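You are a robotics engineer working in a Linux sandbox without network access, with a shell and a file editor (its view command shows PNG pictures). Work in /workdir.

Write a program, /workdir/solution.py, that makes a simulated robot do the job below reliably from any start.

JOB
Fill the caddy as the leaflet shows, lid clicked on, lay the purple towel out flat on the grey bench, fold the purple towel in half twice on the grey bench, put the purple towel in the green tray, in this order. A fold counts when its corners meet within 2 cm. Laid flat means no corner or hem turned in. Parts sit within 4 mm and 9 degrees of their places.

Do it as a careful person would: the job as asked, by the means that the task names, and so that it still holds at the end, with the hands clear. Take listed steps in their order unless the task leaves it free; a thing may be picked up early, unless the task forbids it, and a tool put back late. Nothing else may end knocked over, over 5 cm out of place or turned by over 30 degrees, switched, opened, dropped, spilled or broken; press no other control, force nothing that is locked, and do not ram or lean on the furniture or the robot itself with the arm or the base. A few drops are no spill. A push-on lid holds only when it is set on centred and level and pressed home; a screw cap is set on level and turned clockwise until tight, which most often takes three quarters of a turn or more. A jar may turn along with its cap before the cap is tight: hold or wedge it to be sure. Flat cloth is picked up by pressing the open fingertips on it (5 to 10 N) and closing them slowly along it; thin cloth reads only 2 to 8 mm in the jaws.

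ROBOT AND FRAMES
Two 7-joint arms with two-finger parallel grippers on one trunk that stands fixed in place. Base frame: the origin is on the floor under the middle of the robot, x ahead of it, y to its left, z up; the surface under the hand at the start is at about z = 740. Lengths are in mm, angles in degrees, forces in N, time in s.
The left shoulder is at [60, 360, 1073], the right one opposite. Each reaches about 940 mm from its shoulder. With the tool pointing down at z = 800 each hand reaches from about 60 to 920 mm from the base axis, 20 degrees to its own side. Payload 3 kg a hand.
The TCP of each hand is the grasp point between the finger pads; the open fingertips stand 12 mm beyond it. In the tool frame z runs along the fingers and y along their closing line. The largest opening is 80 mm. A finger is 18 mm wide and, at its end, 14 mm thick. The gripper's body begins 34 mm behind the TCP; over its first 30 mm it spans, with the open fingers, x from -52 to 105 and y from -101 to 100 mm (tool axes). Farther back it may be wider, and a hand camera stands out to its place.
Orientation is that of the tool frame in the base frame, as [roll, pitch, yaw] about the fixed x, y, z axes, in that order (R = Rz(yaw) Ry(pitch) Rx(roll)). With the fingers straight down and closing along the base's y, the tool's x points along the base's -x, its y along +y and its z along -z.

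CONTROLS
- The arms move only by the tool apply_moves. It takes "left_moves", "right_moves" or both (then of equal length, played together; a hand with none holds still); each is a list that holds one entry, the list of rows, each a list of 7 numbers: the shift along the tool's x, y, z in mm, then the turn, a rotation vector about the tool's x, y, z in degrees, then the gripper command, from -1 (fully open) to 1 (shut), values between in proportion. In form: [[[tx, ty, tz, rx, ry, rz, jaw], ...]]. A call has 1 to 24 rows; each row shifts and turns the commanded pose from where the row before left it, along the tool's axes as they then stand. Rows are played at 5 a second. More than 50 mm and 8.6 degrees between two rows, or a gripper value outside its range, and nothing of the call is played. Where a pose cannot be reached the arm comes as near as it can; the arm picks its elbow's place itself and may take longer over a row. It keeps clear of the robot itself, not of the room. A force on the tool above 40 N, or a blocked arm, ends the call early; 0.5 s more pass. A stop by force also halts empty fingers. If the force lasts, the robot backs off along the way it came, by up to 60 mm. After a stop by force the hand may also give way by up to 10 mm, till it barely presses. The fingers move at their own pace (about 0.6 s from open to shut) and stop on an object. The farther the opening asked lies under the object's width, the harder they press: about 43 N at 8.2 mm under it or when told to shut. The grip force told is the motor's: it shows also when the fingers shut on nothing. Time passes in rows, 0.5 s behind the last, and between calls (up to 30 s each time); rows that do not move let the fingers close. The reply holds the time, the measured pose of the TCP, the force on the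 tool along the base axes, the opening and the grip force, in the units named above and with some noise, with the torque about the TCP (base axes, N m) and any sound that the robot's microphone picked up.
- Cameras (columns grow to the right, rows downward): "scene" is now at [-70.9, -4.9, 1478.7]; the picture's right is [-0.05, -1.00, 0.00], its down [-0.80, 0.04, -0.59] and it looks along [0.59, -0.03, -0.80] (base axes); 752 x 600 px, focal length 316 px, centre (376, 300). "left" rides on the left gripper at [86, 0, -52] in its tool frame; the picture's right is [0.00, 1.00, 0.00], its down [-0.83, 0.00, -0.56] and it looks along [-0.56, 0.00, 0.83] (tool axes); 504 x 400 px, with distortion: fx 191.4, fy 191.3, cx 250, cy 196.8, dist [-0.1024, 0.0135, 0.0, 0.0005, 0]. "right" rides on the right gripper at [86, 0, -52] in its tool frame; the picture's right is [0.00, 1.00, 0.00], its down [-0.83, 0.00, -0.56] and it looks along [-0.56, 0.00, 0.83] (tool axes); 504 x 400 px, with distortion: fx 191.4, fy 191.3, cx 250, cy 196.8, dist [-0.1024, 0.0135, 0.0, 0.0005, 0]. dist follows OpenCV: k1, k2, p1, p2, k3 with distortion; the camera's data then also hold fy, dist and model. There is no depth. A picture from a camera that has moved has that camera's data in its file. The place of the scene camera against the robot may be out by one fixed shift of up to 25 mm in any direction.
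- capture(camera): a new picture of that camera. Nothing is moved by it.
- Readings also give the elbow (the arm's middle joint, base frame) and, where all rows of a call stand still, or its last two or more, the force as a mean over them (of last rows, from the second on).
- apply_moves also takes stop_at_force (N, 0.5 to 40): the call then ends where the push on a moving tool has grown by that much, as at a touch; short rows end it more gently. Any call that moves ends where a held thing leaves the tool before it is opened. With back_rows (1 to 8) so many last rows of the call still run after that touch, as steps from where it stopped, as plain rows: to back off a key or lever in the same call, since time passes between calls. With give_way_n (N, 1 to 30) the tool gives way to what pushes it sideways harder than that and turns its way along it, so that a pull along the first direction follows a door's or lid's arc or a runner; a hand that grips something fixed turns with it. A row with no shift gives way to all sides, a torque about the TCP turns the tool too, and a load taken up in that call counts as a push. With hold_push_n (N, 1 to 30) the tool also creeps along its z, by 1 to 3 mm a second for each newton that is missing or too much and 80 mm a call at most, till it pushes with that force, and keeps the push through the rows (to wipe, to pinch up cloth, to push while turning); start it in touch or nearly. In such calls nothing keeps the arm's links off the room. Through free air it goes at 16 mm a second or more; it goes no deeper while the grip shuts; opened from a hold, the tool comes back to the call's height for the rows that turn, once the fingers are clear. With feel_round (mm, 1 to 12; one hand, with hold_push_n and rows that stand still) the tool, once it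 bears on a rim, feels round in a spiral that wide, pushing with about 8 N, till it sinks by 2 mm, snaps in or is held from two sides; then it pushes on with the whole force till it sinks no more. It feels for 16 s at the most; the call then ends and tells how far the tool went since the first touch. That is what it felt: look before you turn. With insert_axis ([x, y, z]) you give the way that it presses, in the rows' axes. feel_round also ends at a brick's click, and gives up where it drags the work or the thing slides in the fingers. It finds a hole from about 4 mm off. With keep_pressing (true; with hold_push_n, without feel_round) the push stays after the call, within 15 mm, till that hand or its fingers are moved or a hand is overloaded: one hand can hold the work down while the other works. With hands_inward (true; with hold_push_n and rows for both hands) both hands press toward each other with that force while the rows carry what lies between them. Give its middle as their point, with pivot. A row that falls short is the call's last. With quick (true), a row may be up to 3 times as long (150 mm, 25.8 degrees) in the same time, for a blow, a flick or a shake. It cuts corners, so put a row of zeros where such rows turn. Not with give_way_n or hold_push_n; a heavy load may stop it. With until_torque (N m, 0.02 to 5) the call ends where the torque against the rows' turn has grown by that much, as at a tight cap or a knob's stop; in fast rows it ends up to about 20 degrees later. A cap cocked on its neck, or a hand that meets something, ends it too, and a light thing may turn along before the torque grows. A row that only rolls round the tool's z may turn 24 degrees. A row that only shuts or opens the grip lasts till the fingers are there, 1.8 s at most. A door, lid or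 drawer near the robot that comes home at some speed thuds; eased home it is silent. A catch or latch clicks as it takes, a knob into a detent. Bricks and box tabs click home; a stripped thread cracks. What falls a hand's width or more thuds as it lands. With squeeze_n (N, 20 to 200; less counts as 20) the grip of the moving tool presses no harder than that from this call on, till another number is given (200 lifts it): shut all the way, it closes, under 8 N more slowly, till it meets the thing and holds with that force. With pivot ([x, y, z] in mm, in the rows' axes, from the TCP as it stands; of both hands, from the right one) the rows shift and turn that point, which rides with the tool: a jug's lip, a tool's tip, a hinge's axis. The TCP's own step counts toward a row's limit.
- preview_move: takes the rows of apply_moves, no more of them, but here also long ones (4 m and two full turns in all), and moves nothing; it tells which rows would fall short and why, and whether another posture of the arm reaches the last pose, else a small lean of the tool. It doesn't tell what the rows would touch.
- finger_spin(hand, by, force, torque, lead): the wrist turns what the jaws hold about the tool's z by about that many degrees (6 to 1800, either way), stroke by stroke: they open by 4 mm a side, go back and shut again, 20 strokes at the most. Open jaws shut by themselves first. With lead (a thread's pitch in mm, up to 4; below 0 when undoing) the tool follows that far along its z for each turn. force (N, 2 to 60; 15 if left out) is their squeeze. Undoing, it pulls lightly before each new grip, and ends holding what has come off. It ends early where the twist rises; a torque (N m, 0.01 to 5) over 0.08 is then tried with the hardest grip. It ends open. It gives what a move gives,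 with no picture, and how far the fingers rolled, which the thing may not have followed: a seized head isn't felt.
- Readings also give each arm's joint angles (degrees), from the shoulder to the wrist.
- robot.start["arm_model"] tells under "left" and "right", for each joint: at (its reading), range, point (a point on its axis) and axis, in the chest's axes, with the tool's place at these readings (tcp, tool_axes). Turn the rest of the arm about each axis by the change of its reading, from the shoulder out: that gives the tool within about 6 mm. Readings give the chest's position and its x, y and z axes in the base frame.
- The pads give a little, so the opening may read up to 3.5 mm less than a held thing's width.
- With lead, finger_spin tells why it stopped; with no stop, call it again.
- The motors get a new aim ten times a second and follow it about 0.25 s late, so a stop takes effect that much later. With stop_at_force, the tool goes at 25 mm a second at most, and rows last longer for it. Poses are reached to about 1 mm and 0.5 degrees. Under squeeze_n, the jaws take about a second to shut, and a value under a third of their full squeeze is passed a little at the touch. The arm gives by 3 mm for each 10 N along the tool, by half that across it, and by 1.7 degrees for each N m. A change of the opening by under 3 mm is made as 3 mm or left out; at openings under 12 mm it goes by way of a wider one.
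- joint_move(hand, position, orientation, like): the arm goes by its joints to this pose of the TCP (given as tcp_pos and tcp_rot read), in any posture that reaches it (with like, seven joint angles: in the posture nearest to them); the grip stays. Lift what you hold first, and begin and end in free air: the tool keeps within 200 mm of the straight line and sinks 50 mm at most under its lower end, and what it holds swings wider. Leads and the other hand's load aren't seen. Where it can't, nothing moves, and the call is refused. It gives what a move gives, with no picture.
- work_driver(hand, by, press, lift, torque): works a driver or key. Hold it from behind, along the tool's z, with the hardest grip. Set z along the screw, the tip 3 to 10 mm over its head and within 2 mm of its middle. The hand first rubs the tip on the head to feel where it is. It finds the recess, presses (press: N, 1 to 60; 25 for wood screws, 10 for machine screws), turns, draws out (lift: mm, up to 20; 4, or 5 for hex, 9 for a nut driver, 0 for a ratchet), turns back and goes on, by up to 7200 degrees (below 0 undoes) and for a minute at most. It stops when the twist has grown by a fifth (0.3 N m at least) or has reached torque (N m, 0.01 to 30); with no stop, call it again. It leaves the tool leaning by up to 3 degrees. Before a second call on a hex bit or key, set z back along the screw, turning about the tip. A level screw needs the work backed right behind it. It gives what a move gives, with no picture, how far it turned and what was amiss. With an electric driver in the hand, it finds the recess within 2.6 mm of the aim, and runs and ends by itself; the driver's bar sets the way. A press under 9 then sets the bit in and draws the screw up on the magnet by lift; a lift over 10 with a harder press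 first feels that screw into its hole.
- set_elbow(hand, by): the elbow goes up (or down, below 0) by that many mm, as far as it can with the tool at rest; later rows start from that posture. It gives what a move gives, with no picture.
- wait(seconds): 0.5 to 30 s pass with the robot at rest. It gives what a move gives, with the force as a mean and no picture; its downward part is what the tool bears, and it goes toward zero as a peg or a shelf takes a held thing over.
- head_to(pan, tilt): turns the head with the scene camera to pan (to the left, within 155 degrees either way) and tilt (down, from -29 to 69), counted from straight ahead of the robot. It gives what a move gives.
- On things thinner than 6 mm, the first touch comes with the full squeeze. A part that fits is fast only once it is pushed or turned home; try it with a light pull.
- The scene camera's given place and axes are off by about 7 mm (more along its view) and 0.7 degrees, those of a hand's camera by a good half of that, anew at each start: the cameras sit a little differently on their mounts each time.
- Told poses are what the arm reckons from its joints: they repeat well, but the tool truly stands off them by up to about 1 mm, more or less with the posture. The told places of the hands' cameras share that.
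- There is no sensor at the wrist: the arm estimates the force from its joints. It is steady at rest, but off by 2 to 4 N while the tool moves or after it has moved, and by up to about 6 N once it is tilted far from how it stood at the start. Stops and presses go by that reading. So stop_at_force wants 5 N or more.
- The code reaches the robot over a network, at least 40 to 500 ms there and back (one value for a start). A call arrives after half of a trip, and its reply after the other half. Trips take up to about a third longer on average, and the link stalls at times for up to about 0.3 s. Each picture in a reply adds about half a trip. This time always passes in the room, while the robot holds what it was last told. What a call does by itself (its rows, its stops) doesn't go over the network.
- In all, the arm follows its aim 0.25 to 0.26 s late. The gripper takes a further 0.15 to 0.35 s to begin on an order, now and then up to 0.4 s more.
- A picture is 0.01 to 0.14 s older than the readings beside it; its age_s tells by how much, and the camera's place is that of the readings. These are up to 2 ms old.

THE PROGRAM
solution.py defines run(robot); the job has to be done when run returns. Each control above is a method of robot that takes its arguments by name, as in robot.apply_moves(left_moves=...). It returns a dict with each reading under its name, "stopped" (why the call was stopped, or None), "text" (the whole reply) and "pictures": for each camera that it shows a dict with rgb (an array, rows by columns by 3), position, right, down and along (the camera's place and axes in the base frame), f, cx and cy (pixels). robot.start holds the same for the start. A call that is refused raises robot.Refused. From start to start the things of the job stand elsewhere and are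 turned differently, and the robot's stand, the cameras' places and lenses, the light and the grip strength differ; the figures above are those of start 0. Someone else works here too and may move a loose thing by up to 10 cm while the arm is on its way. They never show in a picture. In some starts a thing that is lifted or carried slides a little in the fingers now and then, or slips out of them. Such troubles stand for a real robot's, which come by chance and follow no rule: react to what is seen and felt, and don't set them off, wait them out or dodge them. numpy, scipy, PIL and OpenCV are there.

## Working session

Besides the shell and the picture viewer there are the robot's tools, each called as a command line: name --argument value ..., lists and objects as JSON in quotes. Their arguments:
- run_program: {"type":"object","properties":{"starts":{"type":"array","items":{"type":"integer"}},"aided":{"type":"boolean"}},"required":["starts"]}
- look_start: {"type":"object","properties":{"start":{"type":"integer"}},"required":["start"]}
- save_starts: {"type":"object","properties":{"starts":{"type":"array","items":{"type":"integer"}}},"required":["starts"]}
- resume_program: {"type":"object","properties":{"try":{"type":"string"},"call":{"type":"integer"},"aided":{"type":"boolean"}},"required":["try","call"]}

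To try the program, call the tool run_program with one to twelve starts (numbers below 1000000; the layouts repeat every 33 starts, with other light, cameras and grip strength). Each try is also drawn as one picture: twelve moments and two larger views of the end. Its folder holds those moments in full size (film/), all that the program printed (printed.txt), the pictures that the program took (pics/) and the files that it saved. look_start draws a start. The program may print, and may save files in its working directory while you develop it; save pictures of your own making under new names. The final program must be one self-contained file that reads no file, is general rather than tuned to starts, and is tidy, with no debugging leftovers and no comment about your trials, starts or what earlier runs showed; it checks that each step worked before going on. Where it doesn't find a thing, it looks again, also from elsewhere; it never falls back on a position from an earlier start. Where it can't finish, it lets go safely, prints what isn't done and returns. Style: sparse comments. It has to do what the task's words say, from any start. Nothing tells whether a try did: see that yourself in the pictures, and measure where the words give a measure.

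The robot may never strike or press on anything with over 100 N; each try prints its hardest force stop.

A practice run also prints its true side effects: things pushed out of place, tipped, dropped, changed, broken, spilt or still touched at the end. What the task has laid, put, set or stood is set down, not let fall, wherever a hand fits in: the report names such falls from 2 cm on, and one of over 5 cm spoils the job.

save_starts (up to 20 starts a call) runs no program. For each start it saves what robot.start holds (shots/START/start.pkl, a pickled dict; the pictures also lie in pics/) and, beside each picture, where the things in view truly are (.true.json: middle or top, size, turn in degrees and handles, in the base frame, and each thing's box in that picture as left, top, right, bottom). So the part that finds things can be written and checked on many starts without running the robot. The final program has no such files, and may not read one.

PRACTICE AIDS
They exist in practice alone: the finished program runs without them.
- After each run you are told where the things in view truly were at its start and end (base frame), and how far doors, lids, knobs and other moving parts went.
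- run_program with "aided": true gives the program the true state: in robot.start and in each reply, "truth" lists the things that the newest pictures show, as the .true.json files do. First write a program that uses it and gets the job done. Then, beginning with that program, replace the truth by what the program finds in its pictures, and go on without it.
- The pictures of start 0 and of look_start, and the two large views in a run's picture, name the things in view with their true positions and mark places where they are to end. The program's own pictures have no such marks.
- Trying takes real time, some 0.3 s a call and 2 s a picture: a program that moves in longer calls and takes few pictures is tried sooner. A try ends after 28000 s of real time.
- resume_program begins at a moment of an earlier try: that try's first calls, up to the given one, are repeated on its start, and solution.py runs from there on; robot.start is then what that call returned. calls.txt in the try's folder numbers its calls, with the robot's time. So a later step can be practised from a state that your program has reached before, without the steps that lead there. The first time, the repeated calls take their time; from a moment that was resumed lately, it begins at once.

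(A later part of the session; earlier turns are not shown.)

View /workdir/pics/m3.png

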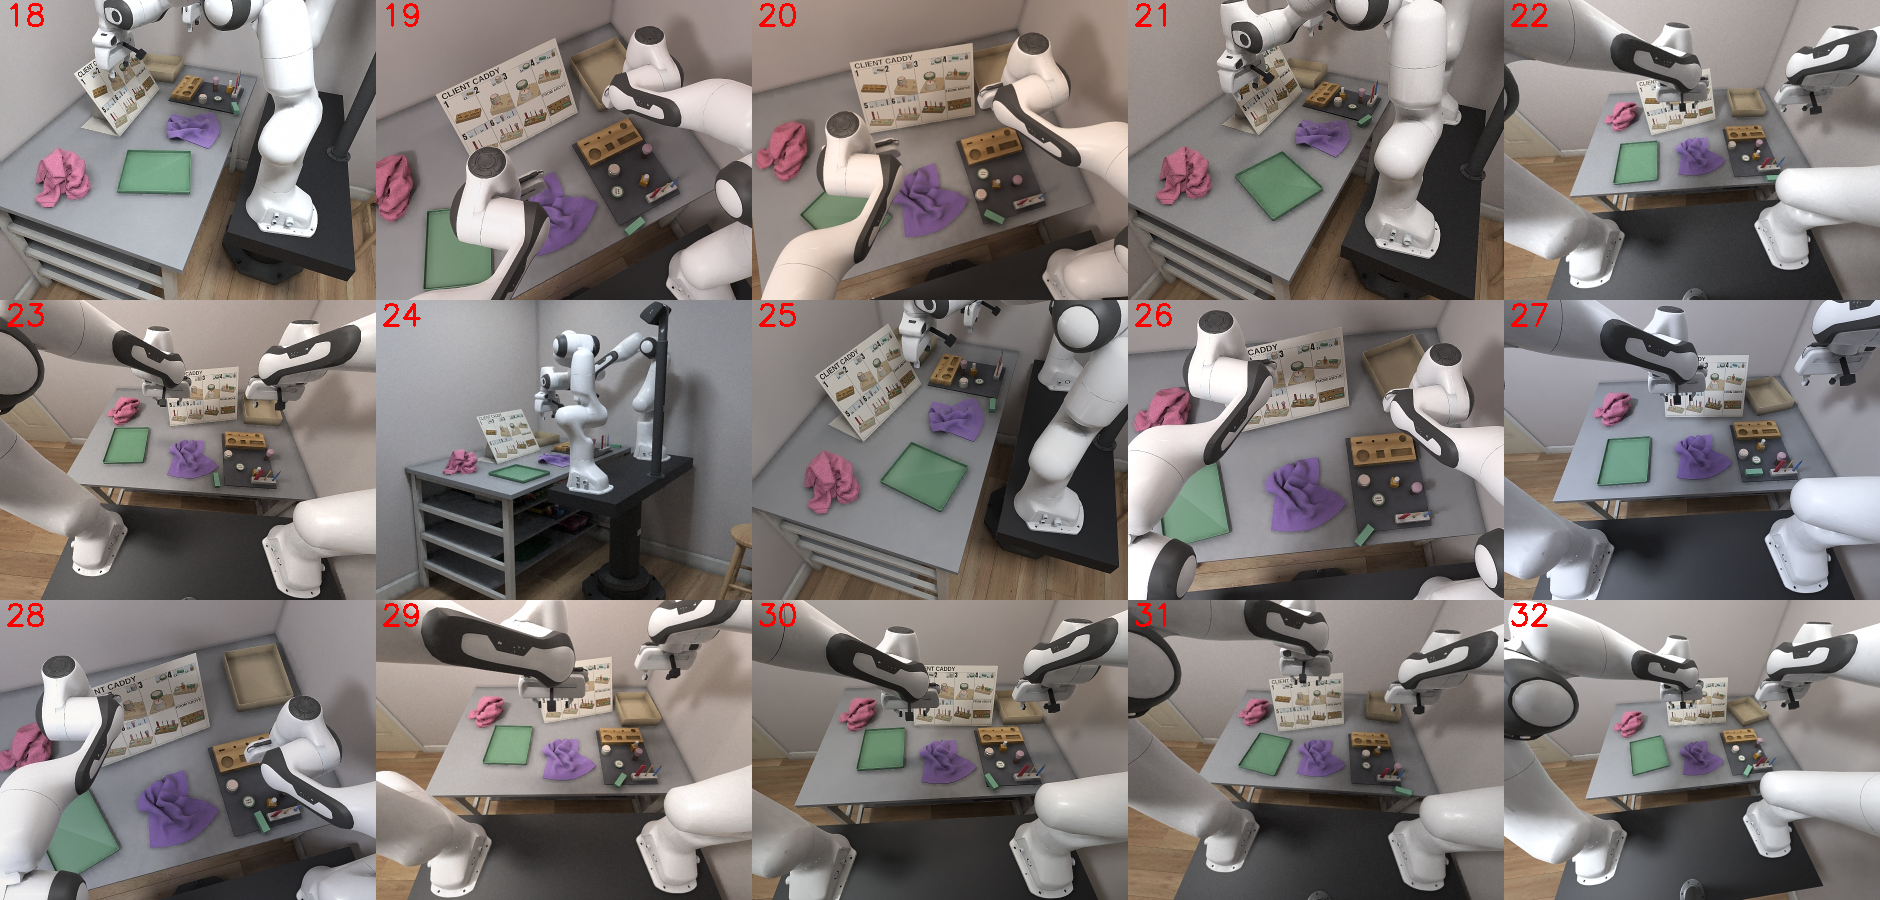

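```bash
cd /workdir; python3 -c "
import pickle,numpy as np
T=pickle.load(open('truth.pkl','rb'))
for s in range(33):
    t=T[s]['purple towel']; c=np.array(t['centre'])
    d=pickle.load(open(f'shots/{s}/start.pkl','rb'))
    print(s,(np.array(t['own_corners'])-[c[0],c[1],740]).astype(int).tolist(),t['lies_open'],'L',np.round(d['left_tcp_pos']),np.round(d['left_tcp_rot']),'R',np.round(d['right_tcp_pos']),np.round(d['right_tcp_rot']), 'head' if 'head pan, tilt' in d else '')
for s in (0,1,2,7,20):
    d=pickle.load(open(f'shots/{s}/start.pkl','rb'))
    for c,p in d['pictures'].items(): print(s,c,{kk:(vv if kk!='rgb' else vv.shape) for kk,vv in p.items() if kk not in ('right','down')})
print([T[s]['laundry bin'] for s in T if 'laundry bin' in T[s]][:2])
"
python3 -c "
import cv2
im=cv2.imread('shots/14/pics/000_scene.png'); 
cv2.imwrite('pics/l1.png',cv2.resize(im[40:240,240:560],None,fx=4,fy=4,interpolation=cv2.INTER_CUBIC))
"
```

```text
0 [[16, 11, 3], [113, -77, 6], [-53, -157, 10], [-118, 96, 3]] 0.46 L [ 671.   17. 1006.] [-180.    0.  180.] R [ 482. -364. 1080.] [ 180.    0. -180.] head
1 [[16, 12, 3], [113, -76, 6], [-54, -157, 3], [-119, 98, 3]] 0.48 L [ 508.  113. 1055.] [-180.    0. -180.] R [ 513. -298. 1079.] [-180.   -0. -180.] 
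2 [[16, 12, 3], [113, -76, 6], [-54, -157, 3], [-119, 98, 3]] 0.48 L [ 489.  186. 1088.] [180.   0. 180.] R [ 520. -319. 1049.] [-180.    0. -180.] 
3 [[16, 12, 3], [113, -76, 6], [-54, -157, 3], [-118, 98, 3]] 0.48 L [ 408.   43. 1075.] [ 180.    0. -180.] R [ 458. -364. 1090.] [180.   0. 180.] 
4 [[16, 12, 3], [113, -76, 6], [-54, -157, 3], [-119, 98, 3]] 0.48 L [ 545.  140. 1009.] [-180.    0. -180.] R [ 444. -262. 1077.] [ 180.    0. -180.] 
5 [[16, 12, 3], [113, -76, 6], [-54, -157, 3], [-119, 98, 3]] 0.48 L [ 550.  157. 1043.] [180.   0. 180.] R [ 479. -382. 1100.] [-180.   -0. -180.] 
6 [[16, 12, 3], [113, -76, 6], [-54, -157, 3], [-118, 98, 3]] 0.48 L [ 561.  190. 1073.] [ 180.    0. -180.] R [ 493. -303. 1100.] [-180.    0.  180.] 
7 [[16, 12, 3], [113, -76, 6], [-54, -157, 3], [-119, 98, 3]] 0.48 L [ 604.  222. 1092.] [ 180.    0. -180.] R [ 553. -366. 1014.] [ 180.    0. -180.] head
8 [[16, 12, 3], [113, -76, 6], [-54, -157, 3], [-119, 98, 3]] 0.48 L [ 559.  197. 1081.] [-180.    0. -180.] R [ 469. -312. 1063.] [180.   0. 180.] 
9 [[16, 12, 3], [113, -76, 6], [-54, -157, 3], [-118, 98, 3]] 0.48 L [ 479.   80. 1055.] [-180.    0.  180.] R [ 467. -434. 1076.] [180.   0. 180.] 
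10 [[16, 12, 3], [113, -76, 6], [-54, -157, 3], [-118, 98, 3]] 0.48 L [ 599.  141. 1043.] [-180.    0. -180.] R [ 475. -248. 1096.] [-180.    0.  180.] 
11 [[16, 12, 3], [113, -76, 6], [-54, -157, 3], [-118, 98, 3]] 0.48 L [ 593.  136. 1026.] [180.   0. 180.] R [ 424. -351. 1098.] [ 180.   -0. -180.] 
12 [[16, 12, 3], [113, -76, 6], [-54, -157, 3], [-119, 98, 3]] 0.48 L [ 585.  134. 1000.] [ 180.    0. -180.] R [ 560. -348. 1041.] [-180.    0.  180.] 
13 [[16, 12, 3], [113, -76, 6], [-54, -157, 3], [-119, 98, 3]] 0.48 L [ 529.  182. 1006.] [ 180.    0. -180.] R [ 535. -373. 1031.] [-180.    0.  180.] 
14 [[16, 12, 3], [113, -76, 6], [-54, -157, 3], [-119, 98, 3]] 0.48 L [ 606.  225. 1082.] [ 180.    0. -180.] R [ 516. -255. 1068.] [-180.    0. -180.] 
15 [[16, 12, 3], [113, -76, 6], [-54, -157, 3], [-118, 98, 3]] 0.48 L [ 639.  121. 1030.] [-180.    0.  180.] R [ 604. -344.  998.] [-180.    0. -180.] 
16 [[16, 12, 3], [113, -76, 6], [-54, -157, 3], [-118, 98, 3]] 0.48 L [ 552.  118. 1099.] [-180.    0. -180.] R [ 586. -273.  994.] [ 180.   -0. -180.] 
17 [[16, 12, 3], [113, -76, 6], [-54, -157, 3], [-118, 98, 3]] 0.48 L [ 590.  147. 1094.] [-180.    0.  180.] R [ 458. -237. 1037.] [180.   0. 180.] 
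18 [[16, 12, 3], [113, -76, 6], [-54, -157, 3], [-119, 98, 3]] 0.48 L [ 672.  163. 1038.] [-180.    0.  180.] R [ 542. -281. 1067.] [-180.    0. -180.] 
19 [[16, 12, 3], [113, -76, 6], [-54, -157, 3], [-118, 98, 3]] 0.48 L [ 406.   60. 1077.] [-180.    0. -180.] R [ 568. -409.  998.] [ 180.    0. -180.] 
20 [[16, 12, 3], [113, -76, 6], [-54, -157, 3], [-119, 98, 3]] 0.48 L [ 506.  182. 1072.] [-180.    0. -180.] R [ 567. -264. 1099.] [-180.    0. -180.] 
21 [[16, 12, 3], [113, -76, 6], [-54, -157, 3], [-119, 98, 3]] 0.48 L [ 628.  242. 1008.] [ 180.    0. -180.] R [ 612. -273. 1065.] [180.   0. 180.] 
22 [[16, 12, 3], [113, -76, 6], [-54, -157, 3], [-118, 98, 3]] 0.48 L [ 485.    5. 1037.] [ 180.    0. -180.] R [ 439. -461. 1036.] [180.   0. 180.] head
23 [[16, 12, 3], [113, -76, 6], [-54, -157, 3], [-118, 98, 3]] 0.48 L [ 554.  147. 1004.] [ 180.    0. -180.] R [ 524. -275. 1033.] [ 180.    0. -180.] head
24 [[16, 12, 3], [113, -76, 6], [-54, -157, 3], [-119, 98, 3]] 0.48 L [ 480.   70. 1003.] [-180.    0. -180.] R [ 484. -322. 1031.] [-180.    0. -180.] 
25 [[16, 12, 3], [113, -76, 6], [-54, -157, 3], [-119, 98, 3]] 0.48 L [ 519.  148. 1099.] [180.  -0. 180.] R [ 454. -285.  995.] [-180.    0. -180.] 
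26 [[16, 12, 3], [113, -76, 6], [-54, -157, 3], [-119, 98, 3]] 0.48 L [ 652.  165. 1097.] [180.   0. 180.] R [ 584. -314. 1009.] [-180.    0. -180.] 
27 [[16, 12, 3], [113, -76, 6], [-54, -157, 3], [-118, 98, 3]] 0.48 L [ 519.   18. 1014.] [ 180.    0. -180.] R [ 476. -459. 1093.] [-180.   -0. -180.] head
28 [[16, 12, 3], [113, -76, 6], [-54, -157, 3], [-118, 98, 3]] 0.48 L [ 646.  214. 1067.] [-180.    0.  180.] R [ 443. -276. 1017.] [ 180.    0. -180.] 
29 [[16, 12, 3], [113, -76, 6], [-54, -157, 3], [-118, 98, 3]] 0.48 L [ 409.   34. 1093.] [-180.    0. -180.] R [ 577. -368. 1092.] [-180.    0. -180.] head
30 [[16, 12, 3], [113, -76, 6], [-54, -157, 3], [-118, 98, 3]] 0.48 L [481.  62. 996.] [-180.    0. -180.] R [ 481. -405. 1011.] [-180.    0.  180.] head
31 [[16, 12, 3], [113, -76, 6], [-54, -157, 3], [-119, 98, 3]] 0.48 L [ 575.  102. 1100.] [-180.    0. -180.] R [ 529. -332. 1019.] [-180.    0. -180.] head
32 [[16, 12, 3], [113, -76, 6], [-54, -157, 3], [-118, 98, 3]] 0.48 L [ 568.  -31. 1031.] [-180.    0. -180.] R [ 444. -437. 1087.] [-180.    0. -180.] head
0 scene {'position': array([ -70.9,   -4.9, 1478.7]), 'along': array([ 0.5931, -0.0317, -0.8045]), 'f': 316.2, 'cx': 376.0, 'cy': 300.0, 'age_s': 0.053, 'rgb': (600, 752, 3)}
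0 right {'position': array([ 395.6, -363.3, 1132.2]), 'along': array([ 5.618e-01,  4.000e-04, -8.273e-01]), 'f': 191.4, 'cx': 250.0, 'cy': 196.8, 'fy': 191.3, 'dist': array([-0.1024,  0.0135,  0.    ,  0.0005,  0.    ]), 'model': 'radial', 'age_s': 0.042, 'rgb': (400, 504, 3)}
0 left {'position': array([ 584.4,   17.5, 1058.8]), 'along': array([ 0.5628, -0.0018, -0.8266]), 'f': 191.4, 'cx': 250.0, 'cy': 196.8, 'fy': 191.3, 'dist': array([-0.1024,  0.0135,  0.    ,  0.0005,  0.    ]), 'model': 'radial', 'age_s': 0.053, 'rgb': (400, 504, 3)}
1 scene {'position': array([  28.2,  952. , 1510.5]), 'along': array([ 0.331 , -0.6796, -0.6547]), 'f': 578.6, 'cx': 376.0, 'cy': 300.0, 'age_s': 0.095, 'rgb': (600, 752, 3)}
1 right {'position': array([ 426. , -297.9, 1131.3]), 'along': array([ 5.611e-01, -4.000e-04, -8.277e-01]), 'f': 191.4, 'cx': 250.0, 'cy': 196.8, 'fy': 191.3, 'dist': array([-0.1024,  0.0135,  0.    ,  0.0005,  0.    ]), 'model': 'radial', 'age_s': 0.111, 'rgb': (400, 504, 3)}
1 left {'position': array([ 421.4,  113.4, 1107.6]), 'along': array([ 0.5623, -0.0018, -0.827 ]), 'f': 191.4, 'cx': 250.0, 'cy': 196.8, 'fy': 191.3, 'dist': array([-0.1024,  0.0135,  0.    ,  0.0005,  0.    ]), 'model': 'radial', 'age_s': 0.102, 'rgb': (400, 504, 3)}
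2 scene {'position': array([ -64. ,  903.2, 1497.5]), 'along': array([ 0.39  , -0.6507, -0.6515]), 'f': 601.5, 'cx': 376.0, 'cy': 300.0, 'age_s': 0.075, 'rgb': (600, 752, 3)}
2 right {'position': array([ 433.2, -319.4, 1100.6]), 'along': array([ 5.610e-01,  5.000e-04, -8.278e-01]), 'f': 191.4, 'cx': 250.0, 'cy': 196.8, 'fy': 191.3, 'dist': array([-0.1024,  0.0135,  0.    ,  0.0005,  0.    ]), 'model': 'radial', 'age_s': 0.027, 'rgb': (400, 504, 3)}
2 left {'position': array([ 402.4,  185.9, 1139.5]), 'along': array([ 5.625e-01, -5.000e-04, -8.268e-01]), 'f': 191.4, 'cx': 250.0, 'cy': 196.8, 'fy': 191.3, 'dist': array([-0.1024,  0.0135,  0.    ,  0.0005,  0.    ]), 'model': 'radial', 'age_s': 0.035, 'rgb': (400, 504, 3)}
7 scene {'position': array([ -78.2,    6.2, 1471.4]), 'along': array([ 0.5245,  0.0382, -0.8505]), 'f': 390.0, 'cx': 376.0, 'cy': 300.0, 'age_s': 0.035, 'rgb': (600, 752, 3)}
7 right {'position': array([ 466.4, -364.9, 1065.8]), 'along': array([ 5.610e-01,  7.000e-04, -8.278e-01]), 'f': 191.4, 'cx': 250.0, 'cy': 196.8, 'fy': 191.3, 'dist': array([-0.1024,  0.0135,  0.    ,  0.0005,  0.    ]), 'model': 'radial', 'age_s': 0.032, 'rgb': (400, 504, 3)}
7 left {'position': array([ 517.6,  222.2, 1144.3]), 'along': array([ 5.614e-01,  6.000e-04, -8.275e-01]), 'f': 191.4, 'cx': 250.0, 'cy': 196.8, 'fy': 191.3, 'dist': array([-0.1024,  0.0135,  0.    ,  0.0005,  0.    ]), 'model': 'radial', 'age_s': 0.032, 'rgb': (400, 504, 3)}
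20 scene {'position': array([ 160.1,   76.7, 2058.9]), 'along': array([ 0.3188, -0.1001, -0.9425]), 'f': 736.1, 'cx': 376.0, 'cy': 300.0, 'age_s': 0.088, 'rgb': (600, 752, 3)}
20 right {'position': array([ 479.5, -264.3, 1150.7]), 'along': array([ 0.5633,  0.0027, -0.8263]), 'f': 191.4, 'cx': 250.0, 'cy': 196.8, 'fy': 191.3, 'dist': array([-0.1024,  0.0135,  0.    ,  0.0005,  0.    ]), 'model': 'radial', 'age_s': 0.097, 'rgb': (400, 504, 3)}
20 left {'position': array([ 420. ,  182. , 1124.7]), 'along': array([ 0.5625,  0.0027, -0.8268]), 'f': 191.4, 'cx': 250.0, 'cy': 196.8, 'fy': 191.3, 'dist': array([-0.1024,  0.0135,  0.    ,  0.0005,  0.    ]), 'model': 'radial', 'age_s': 0.107, 'rgb': (400, 504, 3)}
[{'name': 'laundry bin', 'centre': [801.0, -373.0, 770.0], 'size': [210.0, 240.0, 60.0], 'yaw': -70.0, 'tilt': 0, 'foot_top_z': [740.0, 800.0], 'box': [335, 119, 386, 172]}, {'name': 'laundry bin', 'centre': [800.0, -341.0, 770.0], 'size': [210.0, 240.0, 60.0], 'yaw': -89.0, 'tilt': 0, 'foot_top_z': [740.0, 800.0], 'box': [293, 104, 392, 172]}]
```

View /workdir/pics/l1.png

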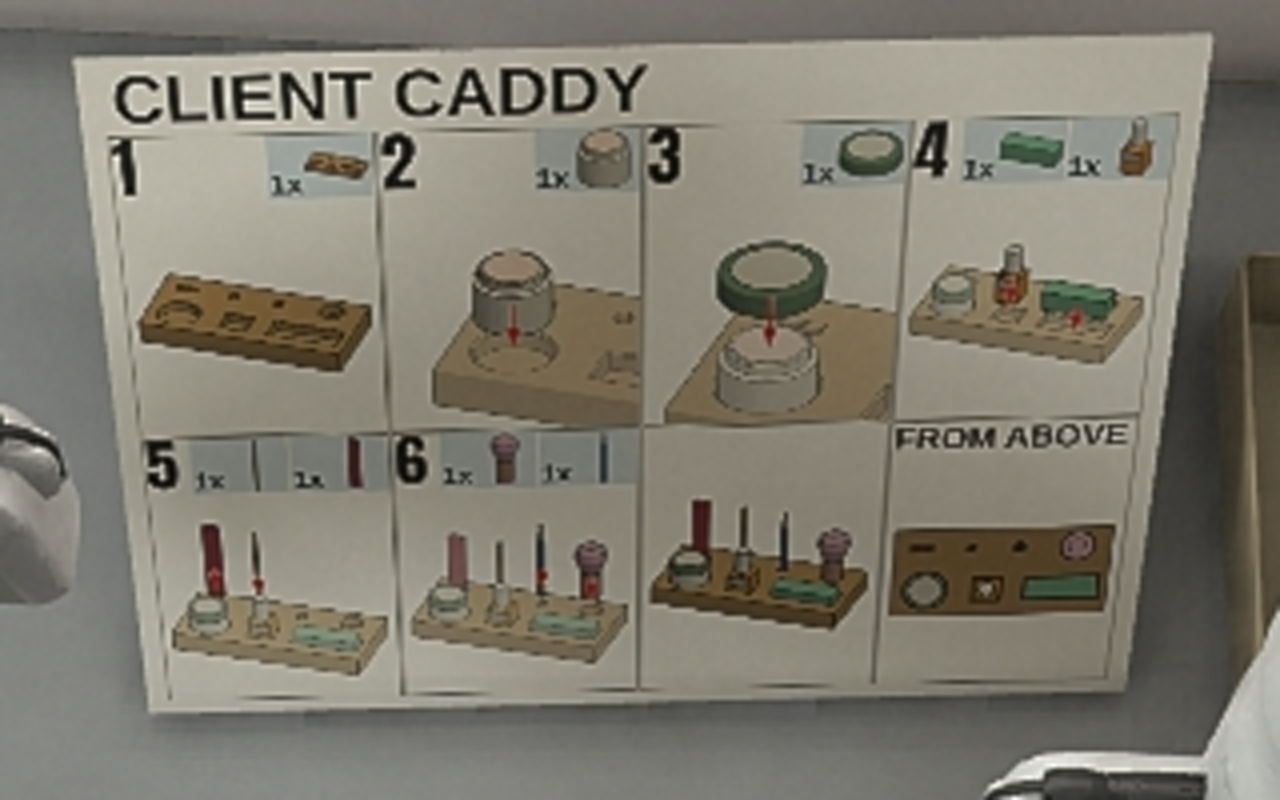

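```bash
mkdir -p /workdir/dev && cd /workdir && cat > dev/lib0.py <<'E'
import time, pickle
import numpy as np, cv2
from scipy.spatial.transform import Rotation as Rot

def Rz(a): return Rot.from_euler('z', a, degrees=True).as_matrix()
def Ry(a): return Rot.from_euler('y', a, degrees=True).as_matrix()
def Rx(a): return Rot.from_euler('x', a, degrees=True).as_matrix()
def down(yaw, pitch=0., roll=0.):
    return Rz(yaw) @ np.diag([-1., 1, -1]) @ Ry(pitch) @ Rx(roll)

class Bot:
    def __init__(s, robot):
        s.r = robot; s.last = robot.start; s.jaw = {'left': -1., 'right': -1.}; s.log = []
    def pose(s, h):
        return np.array(s.last[h+'_tcp_pos'], float), Rot.from_euler('xyz', s.last[h+'_tcp_rot'], degrees=True).as_matrix()
    def rows(s, h, p, R, n, jaw):
        p0, R0 = s.pose(h)
        rv = Rot.from_matrix(R0.T @ R).as_rotvec()
        out = []
        for i in range(n):
            Ri = R0 @ Rot.from_rotvec(rv*i/n).as_matrix()
            out.append([*map(float, Ri.T @ (np.array(p)-p0)/n), *map(float, np.degrees(rv)/n), float(jaw)])
        return out
    def call(s, name, show=True, **kw):
        t = time.time()
        s.last = r = getattr(s.r, name)(**kw)
        if show: print('>>', name, {k: v for k, v in kw.items() if 'moves' not in k}, 'real %.1f' % (time.time()-t), 'pics', list(r.get('pictures', {})), '\n', r['text'], flush=True)
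        return r
    def go(s, tg, step=45, turn=8, show=True, **kw):
        n = 1
        tg = dict(tg)
        for h, (p, R) in tg.items():
            p0, R0 = s.pose(h)
            n = max(n, int(np.ceil(np.linalg.norm(np.array(p)-p0)/step)), int(np.ceil(np.degrees(Rot.from_matrix(R0.T@R).magnitude())/turn)))
        rows = {h+'_moves': s.rows(h, p, R, n, s.jaw[h]) for h, (p, R) in tg.items()}
        for i in range(0, n, 24):
            r = s.call('apply_moves', show, **{k: [v[i:i+24]] for k, v in rows.items()}, **kw)
            if r['stopped']: break
        return r
    def snap(s, cam, tag='', show=False):
        r = s.call('capture', show, camera=cam)
        s.log.append((tag, cam, {k: v for k, v in r.items()}))
        return r
    def save(s, name='log.pkl'):
        pickle.dump(s.log, open(name, 'wb'))
E
cat > dev/t1.py <<'E'
def run(robot):
    b = Bot(robot)
    import os
    print(os.getcwd(), os.listdir('.'), os.cpu_count())
    b.go({'right': ([500, -253, 1000], down(0)), 'left': ([450, 200, 1050], down(0))})
    b.snap('right', 'over', True)
    b.snap('left', 'over', True)
    b.go({'right': ([560, -253, 900], down(0))})
    b.snap('right', 'c0')
    b.go({'right': ([600, -253, 850], down(0))})
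    b.snap('right', 'c1')
    b.go({'right': ([400, -300, 930], down(0))})
    b.snap('right', 'pins')
    b.go({'right': ([350, -312, 900], down(0))})
    b.snap('right', 'pins2')
    b.go({'right': ([317, -312, 900], down(90))})
    b.snap('right', 'pins3')
    b.go({'right': ([300, -312, 900], down(180))})
    b.snap('right', 'pins4')
    b.go({'right': ([520, -253, 900], down(90)), 'left': ([480, 50, 950], down(0))})
    b.snap('right', 'c2')
    b.snap('left', 'towel')
    b.save()
E
cat dev/lib0.py dev/t1.py > solution.py
```

```text
(no output)
```

run_program --starts '[1]' --aided true

```text
start 1: the program crashed; ended at 2 s after 3 calls; force stops 0; side effects: none; picture: runs/003_start1/film.png
truly, at the start (base frame, mm): hand cream jar middle [460.0, -186.0, 765.0], turned -140.0 degrees; nail oil bottle middle [390.0, -272.0, 781.0], turned 7.0 degrees; sanding block middle [296.0, -214.0, 760.0], turned -22.0 degrees; nail file middle [316.0, -275.0, 805.0], turned -90.0 degrees; cuticle stick middle [317.0, -312.0, 805.0], turned -90.0 degrees; dotting pen middle [318.0, -352.0, 806.0], turned -90.0 degrees; dusting brush middle [474.0, -287.0, 787.0], turned 163.0 degrees; cream jar lid middle [388.0, -213.0, 754.0], turned -90.0 degrees; purple towel middle [444.0, 48.0, 754.0], its own corners [[460.0, 60.0, 743.0], [557.0, -28.0, 746.0], [390.0, -109.0, 743.0], [325.0, 146.0, 743.0]], 48% lying open; grey bench top [648.0, 52.0, 740.0], turned -90.0 degrees; green tray top [421.0, 373.0, 744.0], turned -103.0 degrees; wooden caddy middle [558.0, -253.0, 762.0], turned -90.0 degrees; caddy work board middle [453.0, -253.0, 755.0], turned -90.0 degrees; caddy leaflet middle [795.0, 15.0, 873.0], turned -105.0 degrees; green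 tray middle [421.0, 373.0, 749.0], turned -103.0 degrees; laundry bin middle [801.0, -373.0, 770.0], turned -70.0 degrees
truly, at the end (base frame, mm): hand cream jar middle [460.0, -186.0, 765.0], turned -140.0 degrees; nail oil bottle middle [390.0, -272.0, 781.0], turned 7.0 degrees; sanding block middle [296.0, -214.0, 760.0], turned -22.0 degrees; nail file middle [316.0, -275.0, 805.0], turned -90.0 degrees; cuticle stick middle [317.0, -312.0, 805.0], turned -90.0 degrees; dotting pen middle [318.0, -352.0, 806.0], turned -90.0 degrees; dusting brush middle [474.0, -287.0, 787.0], turned 163.0 degrees; cream jar lid middle [388.0, -213.0, 754.0], turned -90.0 degrees; purple towel middle [444.0, 48.0, 754.0], its own corners [[460.0, 60.0, 743.0], [557.0, -28.0, 746.0], [390.0, -109.0, 743.0], [325.0, 146.0, 743.0]], 48% lying open; grey bench top [648.0, 52.0, 740.0], turned -90.0 degrees; green tray top [421.0, 373.0, 744.0], turned -103.0 degrees; wooden caddy middle [558.0, -253.0, 762.0], turned -90.0 degrees; caddy work board middle [453.0, -253.0, 755.0], turned -90.0 degrees; green tray middle [421.0, 373.0, 749.0], turned -103.0 degrees; laundry bin middle [801.0, -373.0, 770.0], turned -70.0 degrees; caddy leaflet middle [795.0, 15.0, 873.0], turned -105.0 degrees
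/workdir/runs/003_start1 ['.link', 'solution.py', 'printed.txt', 'pics'] 2
>> apply_moves {} real 2.0 pics [] 
 t: 1.2
left_tcp_pos: [449.2, 199.6, 1049.9]
left_tcp_rot: [-179.8, 0.1, -180.0]
left_wrist_force: [0.6, 0.7, 0.1]
left_wrist_torque: [0.01, 0.02, -0.13]
left_finger_gap: 79.9
left_grasp_force: 0.0
left_joint angles: [20.8, -20.7, 1.4, 143.9, 0.8, 56.6, 21.7]
left_elbow: [27.1, 369.9, 1398.1]
right_tcp_pos: [499.5, -253.8, 1000.4]
right_tcp_rot: [-179.9, -0.2, -179.9]
right_wrist_force: [1.0, 0.3, -0.8]
right_wrist_torque: [-0.07, 0.15, 0.07]
right_finger_gap: 79.9
right_grasp_force: 0.0
right_joint angles: [4.9, -10.9, 8.7, 142.0, 2.1, 49.0, 11.9]
right_elbow: [79.0, -345.9, 1398.9]
left joints allow a turn about the tool's z of: [280.0, -100.0]
right joints allow a turn about the tool's z of: [110.0, -220.0]
chest position: [-0.0, -0.0, 1073.1]
chest axes: [[1.0, 0.0, 0.0001], [0.0, 1.0, 0.0001], [-0.0001, -0.0001, 1.0]]
>> capture {'camera': 'right'} real 1.2 pics ['right'] 
 taken
>> capture {'camera': 'left'} real 1.1 pics ['left'] 
 taken
Traceback (most recent call last):
  File "solution.py", line 53, in run
    b.go({'right': ([560, -253, 900], down(0))})
    ~~~~^^^^^^^^^^^^^^^^^^^^^^^^^^^^^^^^^^^^^^^^
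  File "solution.py", line 33, in go
    p0, R0 = s.pose(h)
             ~~~~~~^^^
  File "solution.py", line 15, in pose
    return np.array(s.last[h+'_tcp_pos'], float), Rot.from_euler('xyz', s.last[h+'_tcp_rot'], degrees=True).as_matrix()
                    ~~~~~~^^^^^^^^^^^^^^
KeyError: 'right_tcp_pos'
```

```bash
cd /workdir && python3 - <<'E'
s=open('dev/lib0.py').read()
s=s.replace("        s.last = r = getattr(s.r, name)(**kw)\n","        r = getattr(s.r, name)(**kw)\n        if 'left_tcp_pos' in r: s.last = r\n")
s=s.replace("s.log.append((tag, cam, {k: v for k, v in r.items()}))","s.log.append((tag, cam, dict(r), {k: v for k, v in s.last.items() if k != 'pictures'}))")
open('dev/lib0.py','w').write(s)
E
cat dev/lib0.py dev/t1.py > solution.py
```

```text
(no output)
```

run_program --starts '[1]' --aided true

```text
start 1: the program ran to its end; ended at 15 s after 18 calls; force stops 0; side effects: none; picture: runs/004_start1/film.png
truly, at the start (base frame, mm): hand cream jar middle [460.0, -186.0, 765.0], turned -140.0 degrees; nail oil bottle middle [390.0, -272.0, 781.0], turned 7.0 degrees; sanding block middle [296.0, -214.0, 760.0], turned -22.0 degrees; nail file middle [316.0, -275.0, 805.0], turned -90.0 degrees; cuticle stick middle [317.0, -312.0, 805.0], turned -90.0 degrees; dotting pen middle [318.0, -352.0, 806.0], turned -90.0 degrees; dusting brush middle [474.0, -287.0, 787.0], turned 163.0 degrees; cream jar lid middle [388.0, -213.0, 754.0], turned -90.0 degrees; purple towel middle [444.0, 48.0, 754.0], its own corners [[460.0, 60.0, 743.0], [557.0, -28.0, 746.0], [390.0, -109.0, 743.0], [325.0, 146.0, 743.0]], 48% lying open; grey bench top [648.0, 52.0, 740.0], turned -90.0 degrees; green tray top [421.0, 373.0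, 744.0], turned -103.0 degrees; wooden caddy middle [558.0, -253.0, 762.0], turned -90.0 degrees; caddy work board middle [453.0, -253.0, 755.0], turned -90.0 degrees; caddy leaflet middle [795.0, 15.0, 873.0], turned -105.0 degrees; green tray middle [421.0, 373.0, 749.0], turned -103.0 degrees; laundry bin middle [801.0, -373.0, 770.0], turned -70.0 degrees
truly, at the end (base frame, mm): hand cream jar middle [460.0, -186.0, 765.0], turned -140.0 degrees; nail oil bottle middle [390.0, -272.0, 781.0], turned 7.0 degrees; sanding block middle [296.0, -214.0, 760.0], turned -22.0 degrees; nail file middle [316.0, -275.0, 805.0], turned -90.0 degrees; cuticle stick middle [317.0, -312.0, 805.0], turned -90.0 degrees; dotting pen middle [318.0, -352.0, 806.0], turned -90.0 degrees; dusting brush middle [474.0, -287.0, 787.0], turned 163.0 degrees; cream jar lid middle [388.0, -213.0, 754.0], turned -90.0 degrees; purple towel middle [444.0, 48.0, 754.0], its own corners [[460.0, 60.0, 743.0], [557.0, -28.0, 746.0], [390.0, -109.0, 743.0], [325.0, 146.0, 743.0]], 48% lying open; grey bench top [648.0, 52.0, 740.0], turned -90.0 degrees; green tray top [421.0, 373.0, 744.0], turned -103.0 degrees; wooden caddy middle [558.0, -253.0, 762.0], turned -90.0 degrees; caddy work board middle [453.0, -253.0, 755.0], turned -90.0 degrees; caddy leaflet middle [795.0, 15.0, 873.0], turned -105.0 degrees; laundry bin middle [801.0, -373.0, 770.0], turned -70.0 degrees; green tray middle [421.0, 373.0, 749.0], turned -103.0 degrees
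force: [0.0, 0.3, 0.8]
left_wrist_torque: [0.02, -0.01, -0.05]
left_finger_gap: 79.9
left_grasp_force: 0.1
left_joint angles: [20.8, -20.4, 1.5, 143.5, 0.7, 56.9, 21.9]
left_elbow: [29.0, 369.9, 1398.1]
right_tcp_pos: [317.8, -312.2, 899.4]
right_tcp_rot: [-179.7, -0.5, -89.8]
right_wrist_force: [0.4, 0.0, -1.0]
right_wrist_torque: [-0.06, -0.12, -0.01]
right_finger_gap: 79.9
right_grasp_force: 0.0
right_joint angles: [-42.5, -74.2, 76.0, 173.8, 74.2, 75.3, -126.5]
right_elbow: [-106.0, -99.1, 1178.0]
right joints allow a turn about the tool's z of: [240.0, -80.0]
chest position: [0.2, 0.1, 1073.1]
chest axes: [[1.0, 0.0, -0.0001], [0.0, 1.0, 0.0], [0.0001, 0.0, 1.0]]
>> apply_moves {} real 3.0 pics [] 
 t: 12.6
left_tcp_pos: [450.0, 199.3, 1050.2]
left_tcp_rot: [-179.9, 0.0, -180.0]
left_wrist_force: [-0.7, -0.1, -0.7]
left_wrist_torque: [-0.03, -0.12, -0.05]
left_finger_gap: 79.9
left_grasp_force: 0.1
left_joint angles: [20.8, -20.4, 1.5, 143.5, 0.7, 56.9, 21.9]
left_elbow: [29.0, 369.9, 1398.1]
right_tcp_pos: [312.7, -312.0, 900.4]
right_tcp_rot: [-180.0, -0.3, -66.4]
right_wrist_force: [-0.2, 0.9, -1.4]
right_wrist_torque: [-0.16, -0.03, 0.02]
right_finger_gap: 79.9
right_grasp_force: 0.0
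right_joint angles: [-45.6, -94.4, 81.8, 173.6, 82.1, 95.0, -152.9]
right_elbow: [-103.0, -77.0, 1061.0]
right hand out of reach, approached as far as the arm can: row 4 (row 4: the arm would meet the robot's body; short by 1.0 mm and 7.0 degrees)
right joints allow a turn about the tool's z of: [0.0, -50.0]
chest position: [0.1, -0.0, 1073.1]
chest axes: [[1.0, 0.0, 0.0], [0.0, 1.0, 0.0001], [0.0, -0.0001, 1.0]]
>> apply_moves {} real 2.9 pics [] 
 t: 14.6
left_tcp_pos: [479.7, 50.3, 948.8]
left_tcp_rot: [180.0, -0.1, -180.0]
left_wrist_force: [-0.7, 1.8, 0.7]
left_wrist_torque: [-0.3, -0.15, -0.01]
left_finger_gap: 79.9
left_grasp_force: 0.1
left_joint angles: [26.6, 5.3, 9.9, 131.7, -1.3, 43.2, 37.4]
left_elbow: [151.8, 298.0, 1380.0]
right_tcp_pos: [519.6, -254.4, 899.8]
right_tcp_rot: [179.8, 0.0, -90.2]
right_wrist_force: [0.3, 0.8, -0.3]
right_wrist_torque: [-0.16, -0.03, 0.03]
right_finger_gap: 79.9
right_grasp_force: 0.0
right_joint angles: [-80.8, -78.8, 87.9, 135.8, 80.5, 83.6, -126.1]
right_elbow: [91.8, -41.0, 1137.1]
left joints allow a turn about the tool's z of: [250.0, -80.0]
right joints allow a turn about the tool's z of: [240.0, -80.0]
chest position: [0.4, -0.0, 1073.1]
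chest axes: [[1.0, -0.0001, -0.0001], [0.0001, 1.0, 0.0], [0.0001, 0.0, 1.0]]
```

```bash
cd /workdir; ls runs/*; cat runs/*/calls.txt | tail -30
```

```text
runs/003_start1:
calls.txt
film
film.png
pics
printed.txt
solution.py

runs/004_start1:
calls.txt
film
film.png
log.pkl
pics
printed.txt
solution.py
1 1.2 s apply_moves
2 1.3 s capture
3 1.6 s capture
1 1.2 s apply_moves
2 1.3 s capture
3 1.6 s capture
4 3.1 s apply_moves
5 3.2 s capture
6 4.2 s apply_moves
7 4.4 s capture
8 6.0 s apply_moves
9 6.2 s capture
10 7.8 s apply_moves
11 7.9 s capture
12 11.0 s apply_moves
13 11.1 s capture
14 12.6 s apply_moves
15 12.8 s capture
16 14.6 s apply_moves
17 14.8 s capture
18 15.1 s capture
```

```bash
cd /workdir; ls runs/004_start1/pics; cat > dev/mont.py <<'E'
import sys,cv2,numpy as np
out,scale,cols=sys.argv[1],float(sys.argv[2]),int(sys.argv[3])
ims=[]
for f in sys.argv[4:]:
    im=cv2.imread(f)
    im=cv2.resize(im,None,fx=scale,fy=scale,interpolation=cv2.INTER_CUBIC if scale>1 else cv2.INTER_AREA)
    cv2.putText(im,f.split('/')[-1][:-4],(5,im.shape[0]-8),0,0.5,(0,255,255),1)
    ims.append(im)
h=max(i.shape[0] for i in ims); w=max(i.shape[1] for i in ims)
ims=[cv2.copyMakeBorder(i,0,h-i.shape[0],0,w-i.shape[1],0) for i in ims]
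while len(ims)%cols: ims.append(ims[0]*0)
cv2.imwrite(out,np.vstack([np.hstack(ims[i:i+cols]) for i in range(0,len(ims),cols)]))
E
python3 dev/mont.py pics/a.png 1.25 3 $(ls runs/004_start1/pics/*.png | grep -v 000_); head -60 runs/004_start1/printed.txt | grep -E "tcp|joint|>>" 
```

```text
000_left.json
000_left.png
000_right.json
000_right.png
000_scene.json
000_scene.png
002_right.json
002_right.png
003_left.json
003_left.png
005_right.json
005_right.png
007_right.json
007_right.png
010_right.json
010_right.png
012_right.json
012_right.png
014_right.json
014_right.png
017_right.json
017_right.png
019_right.json
019_right.png
020_left.json
020_left.png
>> apply_moves {} real 2.0 pics [] 
left_tcp_pos: [449.2, 199.6, 1049.9]
left_tcp_rot: [-179.8, 0.1, -180.0]
left_joint angles: [20.8, -20.7, 1.4, 143.9, 0.8, 56.6, 21.7]
right_tcp_pos: [499.5, -253.8, 1000.4]
right_tcp_rot: [-179.9, -0.2, -179.9]
right_joint angles: [4.9, -10.9, 8.7, 142.0, 2.1, 49.0, 11.9]
left joints allow a turn about the tool's z of: [280.0, -100.0]
right joints allow a turn about the tool's z of: [110.0, -220.0]
>> capture {'camera': 'right'} real 1.2 pics ['right'] 
>> capture {'camera': 'left'} real 1.1 pics ['left'] 
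>> apply_moves {} real 2.4 pics [] 
left_tcp_pos: [450.0, 199.8, 1050.1]
left_tcp_rot: [-179.9, 0.0, -180.0]
left_joint angles: [20.8, -20.5, 1.5, 143.6, 0.7, 56.9, 21.8]
right_tcp_pos: [560.8, -252.7, 899.7]
right_tcp_rot: [179.8, 0.0, -179.9]
right_joint angles: [4.0, 9.6, 8.0, 135.0, -2.0, 35.5, 13.4]
right joints allow a turn about the tool's z of: [110.0, -230.0]
>> apply_moves {} real 1.7 pics [] 
left_tcp_pos: [449.5, 199.8, 1050.3]
left_tcp_rot: [-179.9, 0.0, -180.0]
left_joint angles: [20.8, -20.5, 1.5, 143.6, 0.7, 56.9, 21.8]
right_tcp_pos: [599.2, -253.3, 850.6]
right_tcp_rot: [-179.9, 0.3, 179.5]
```

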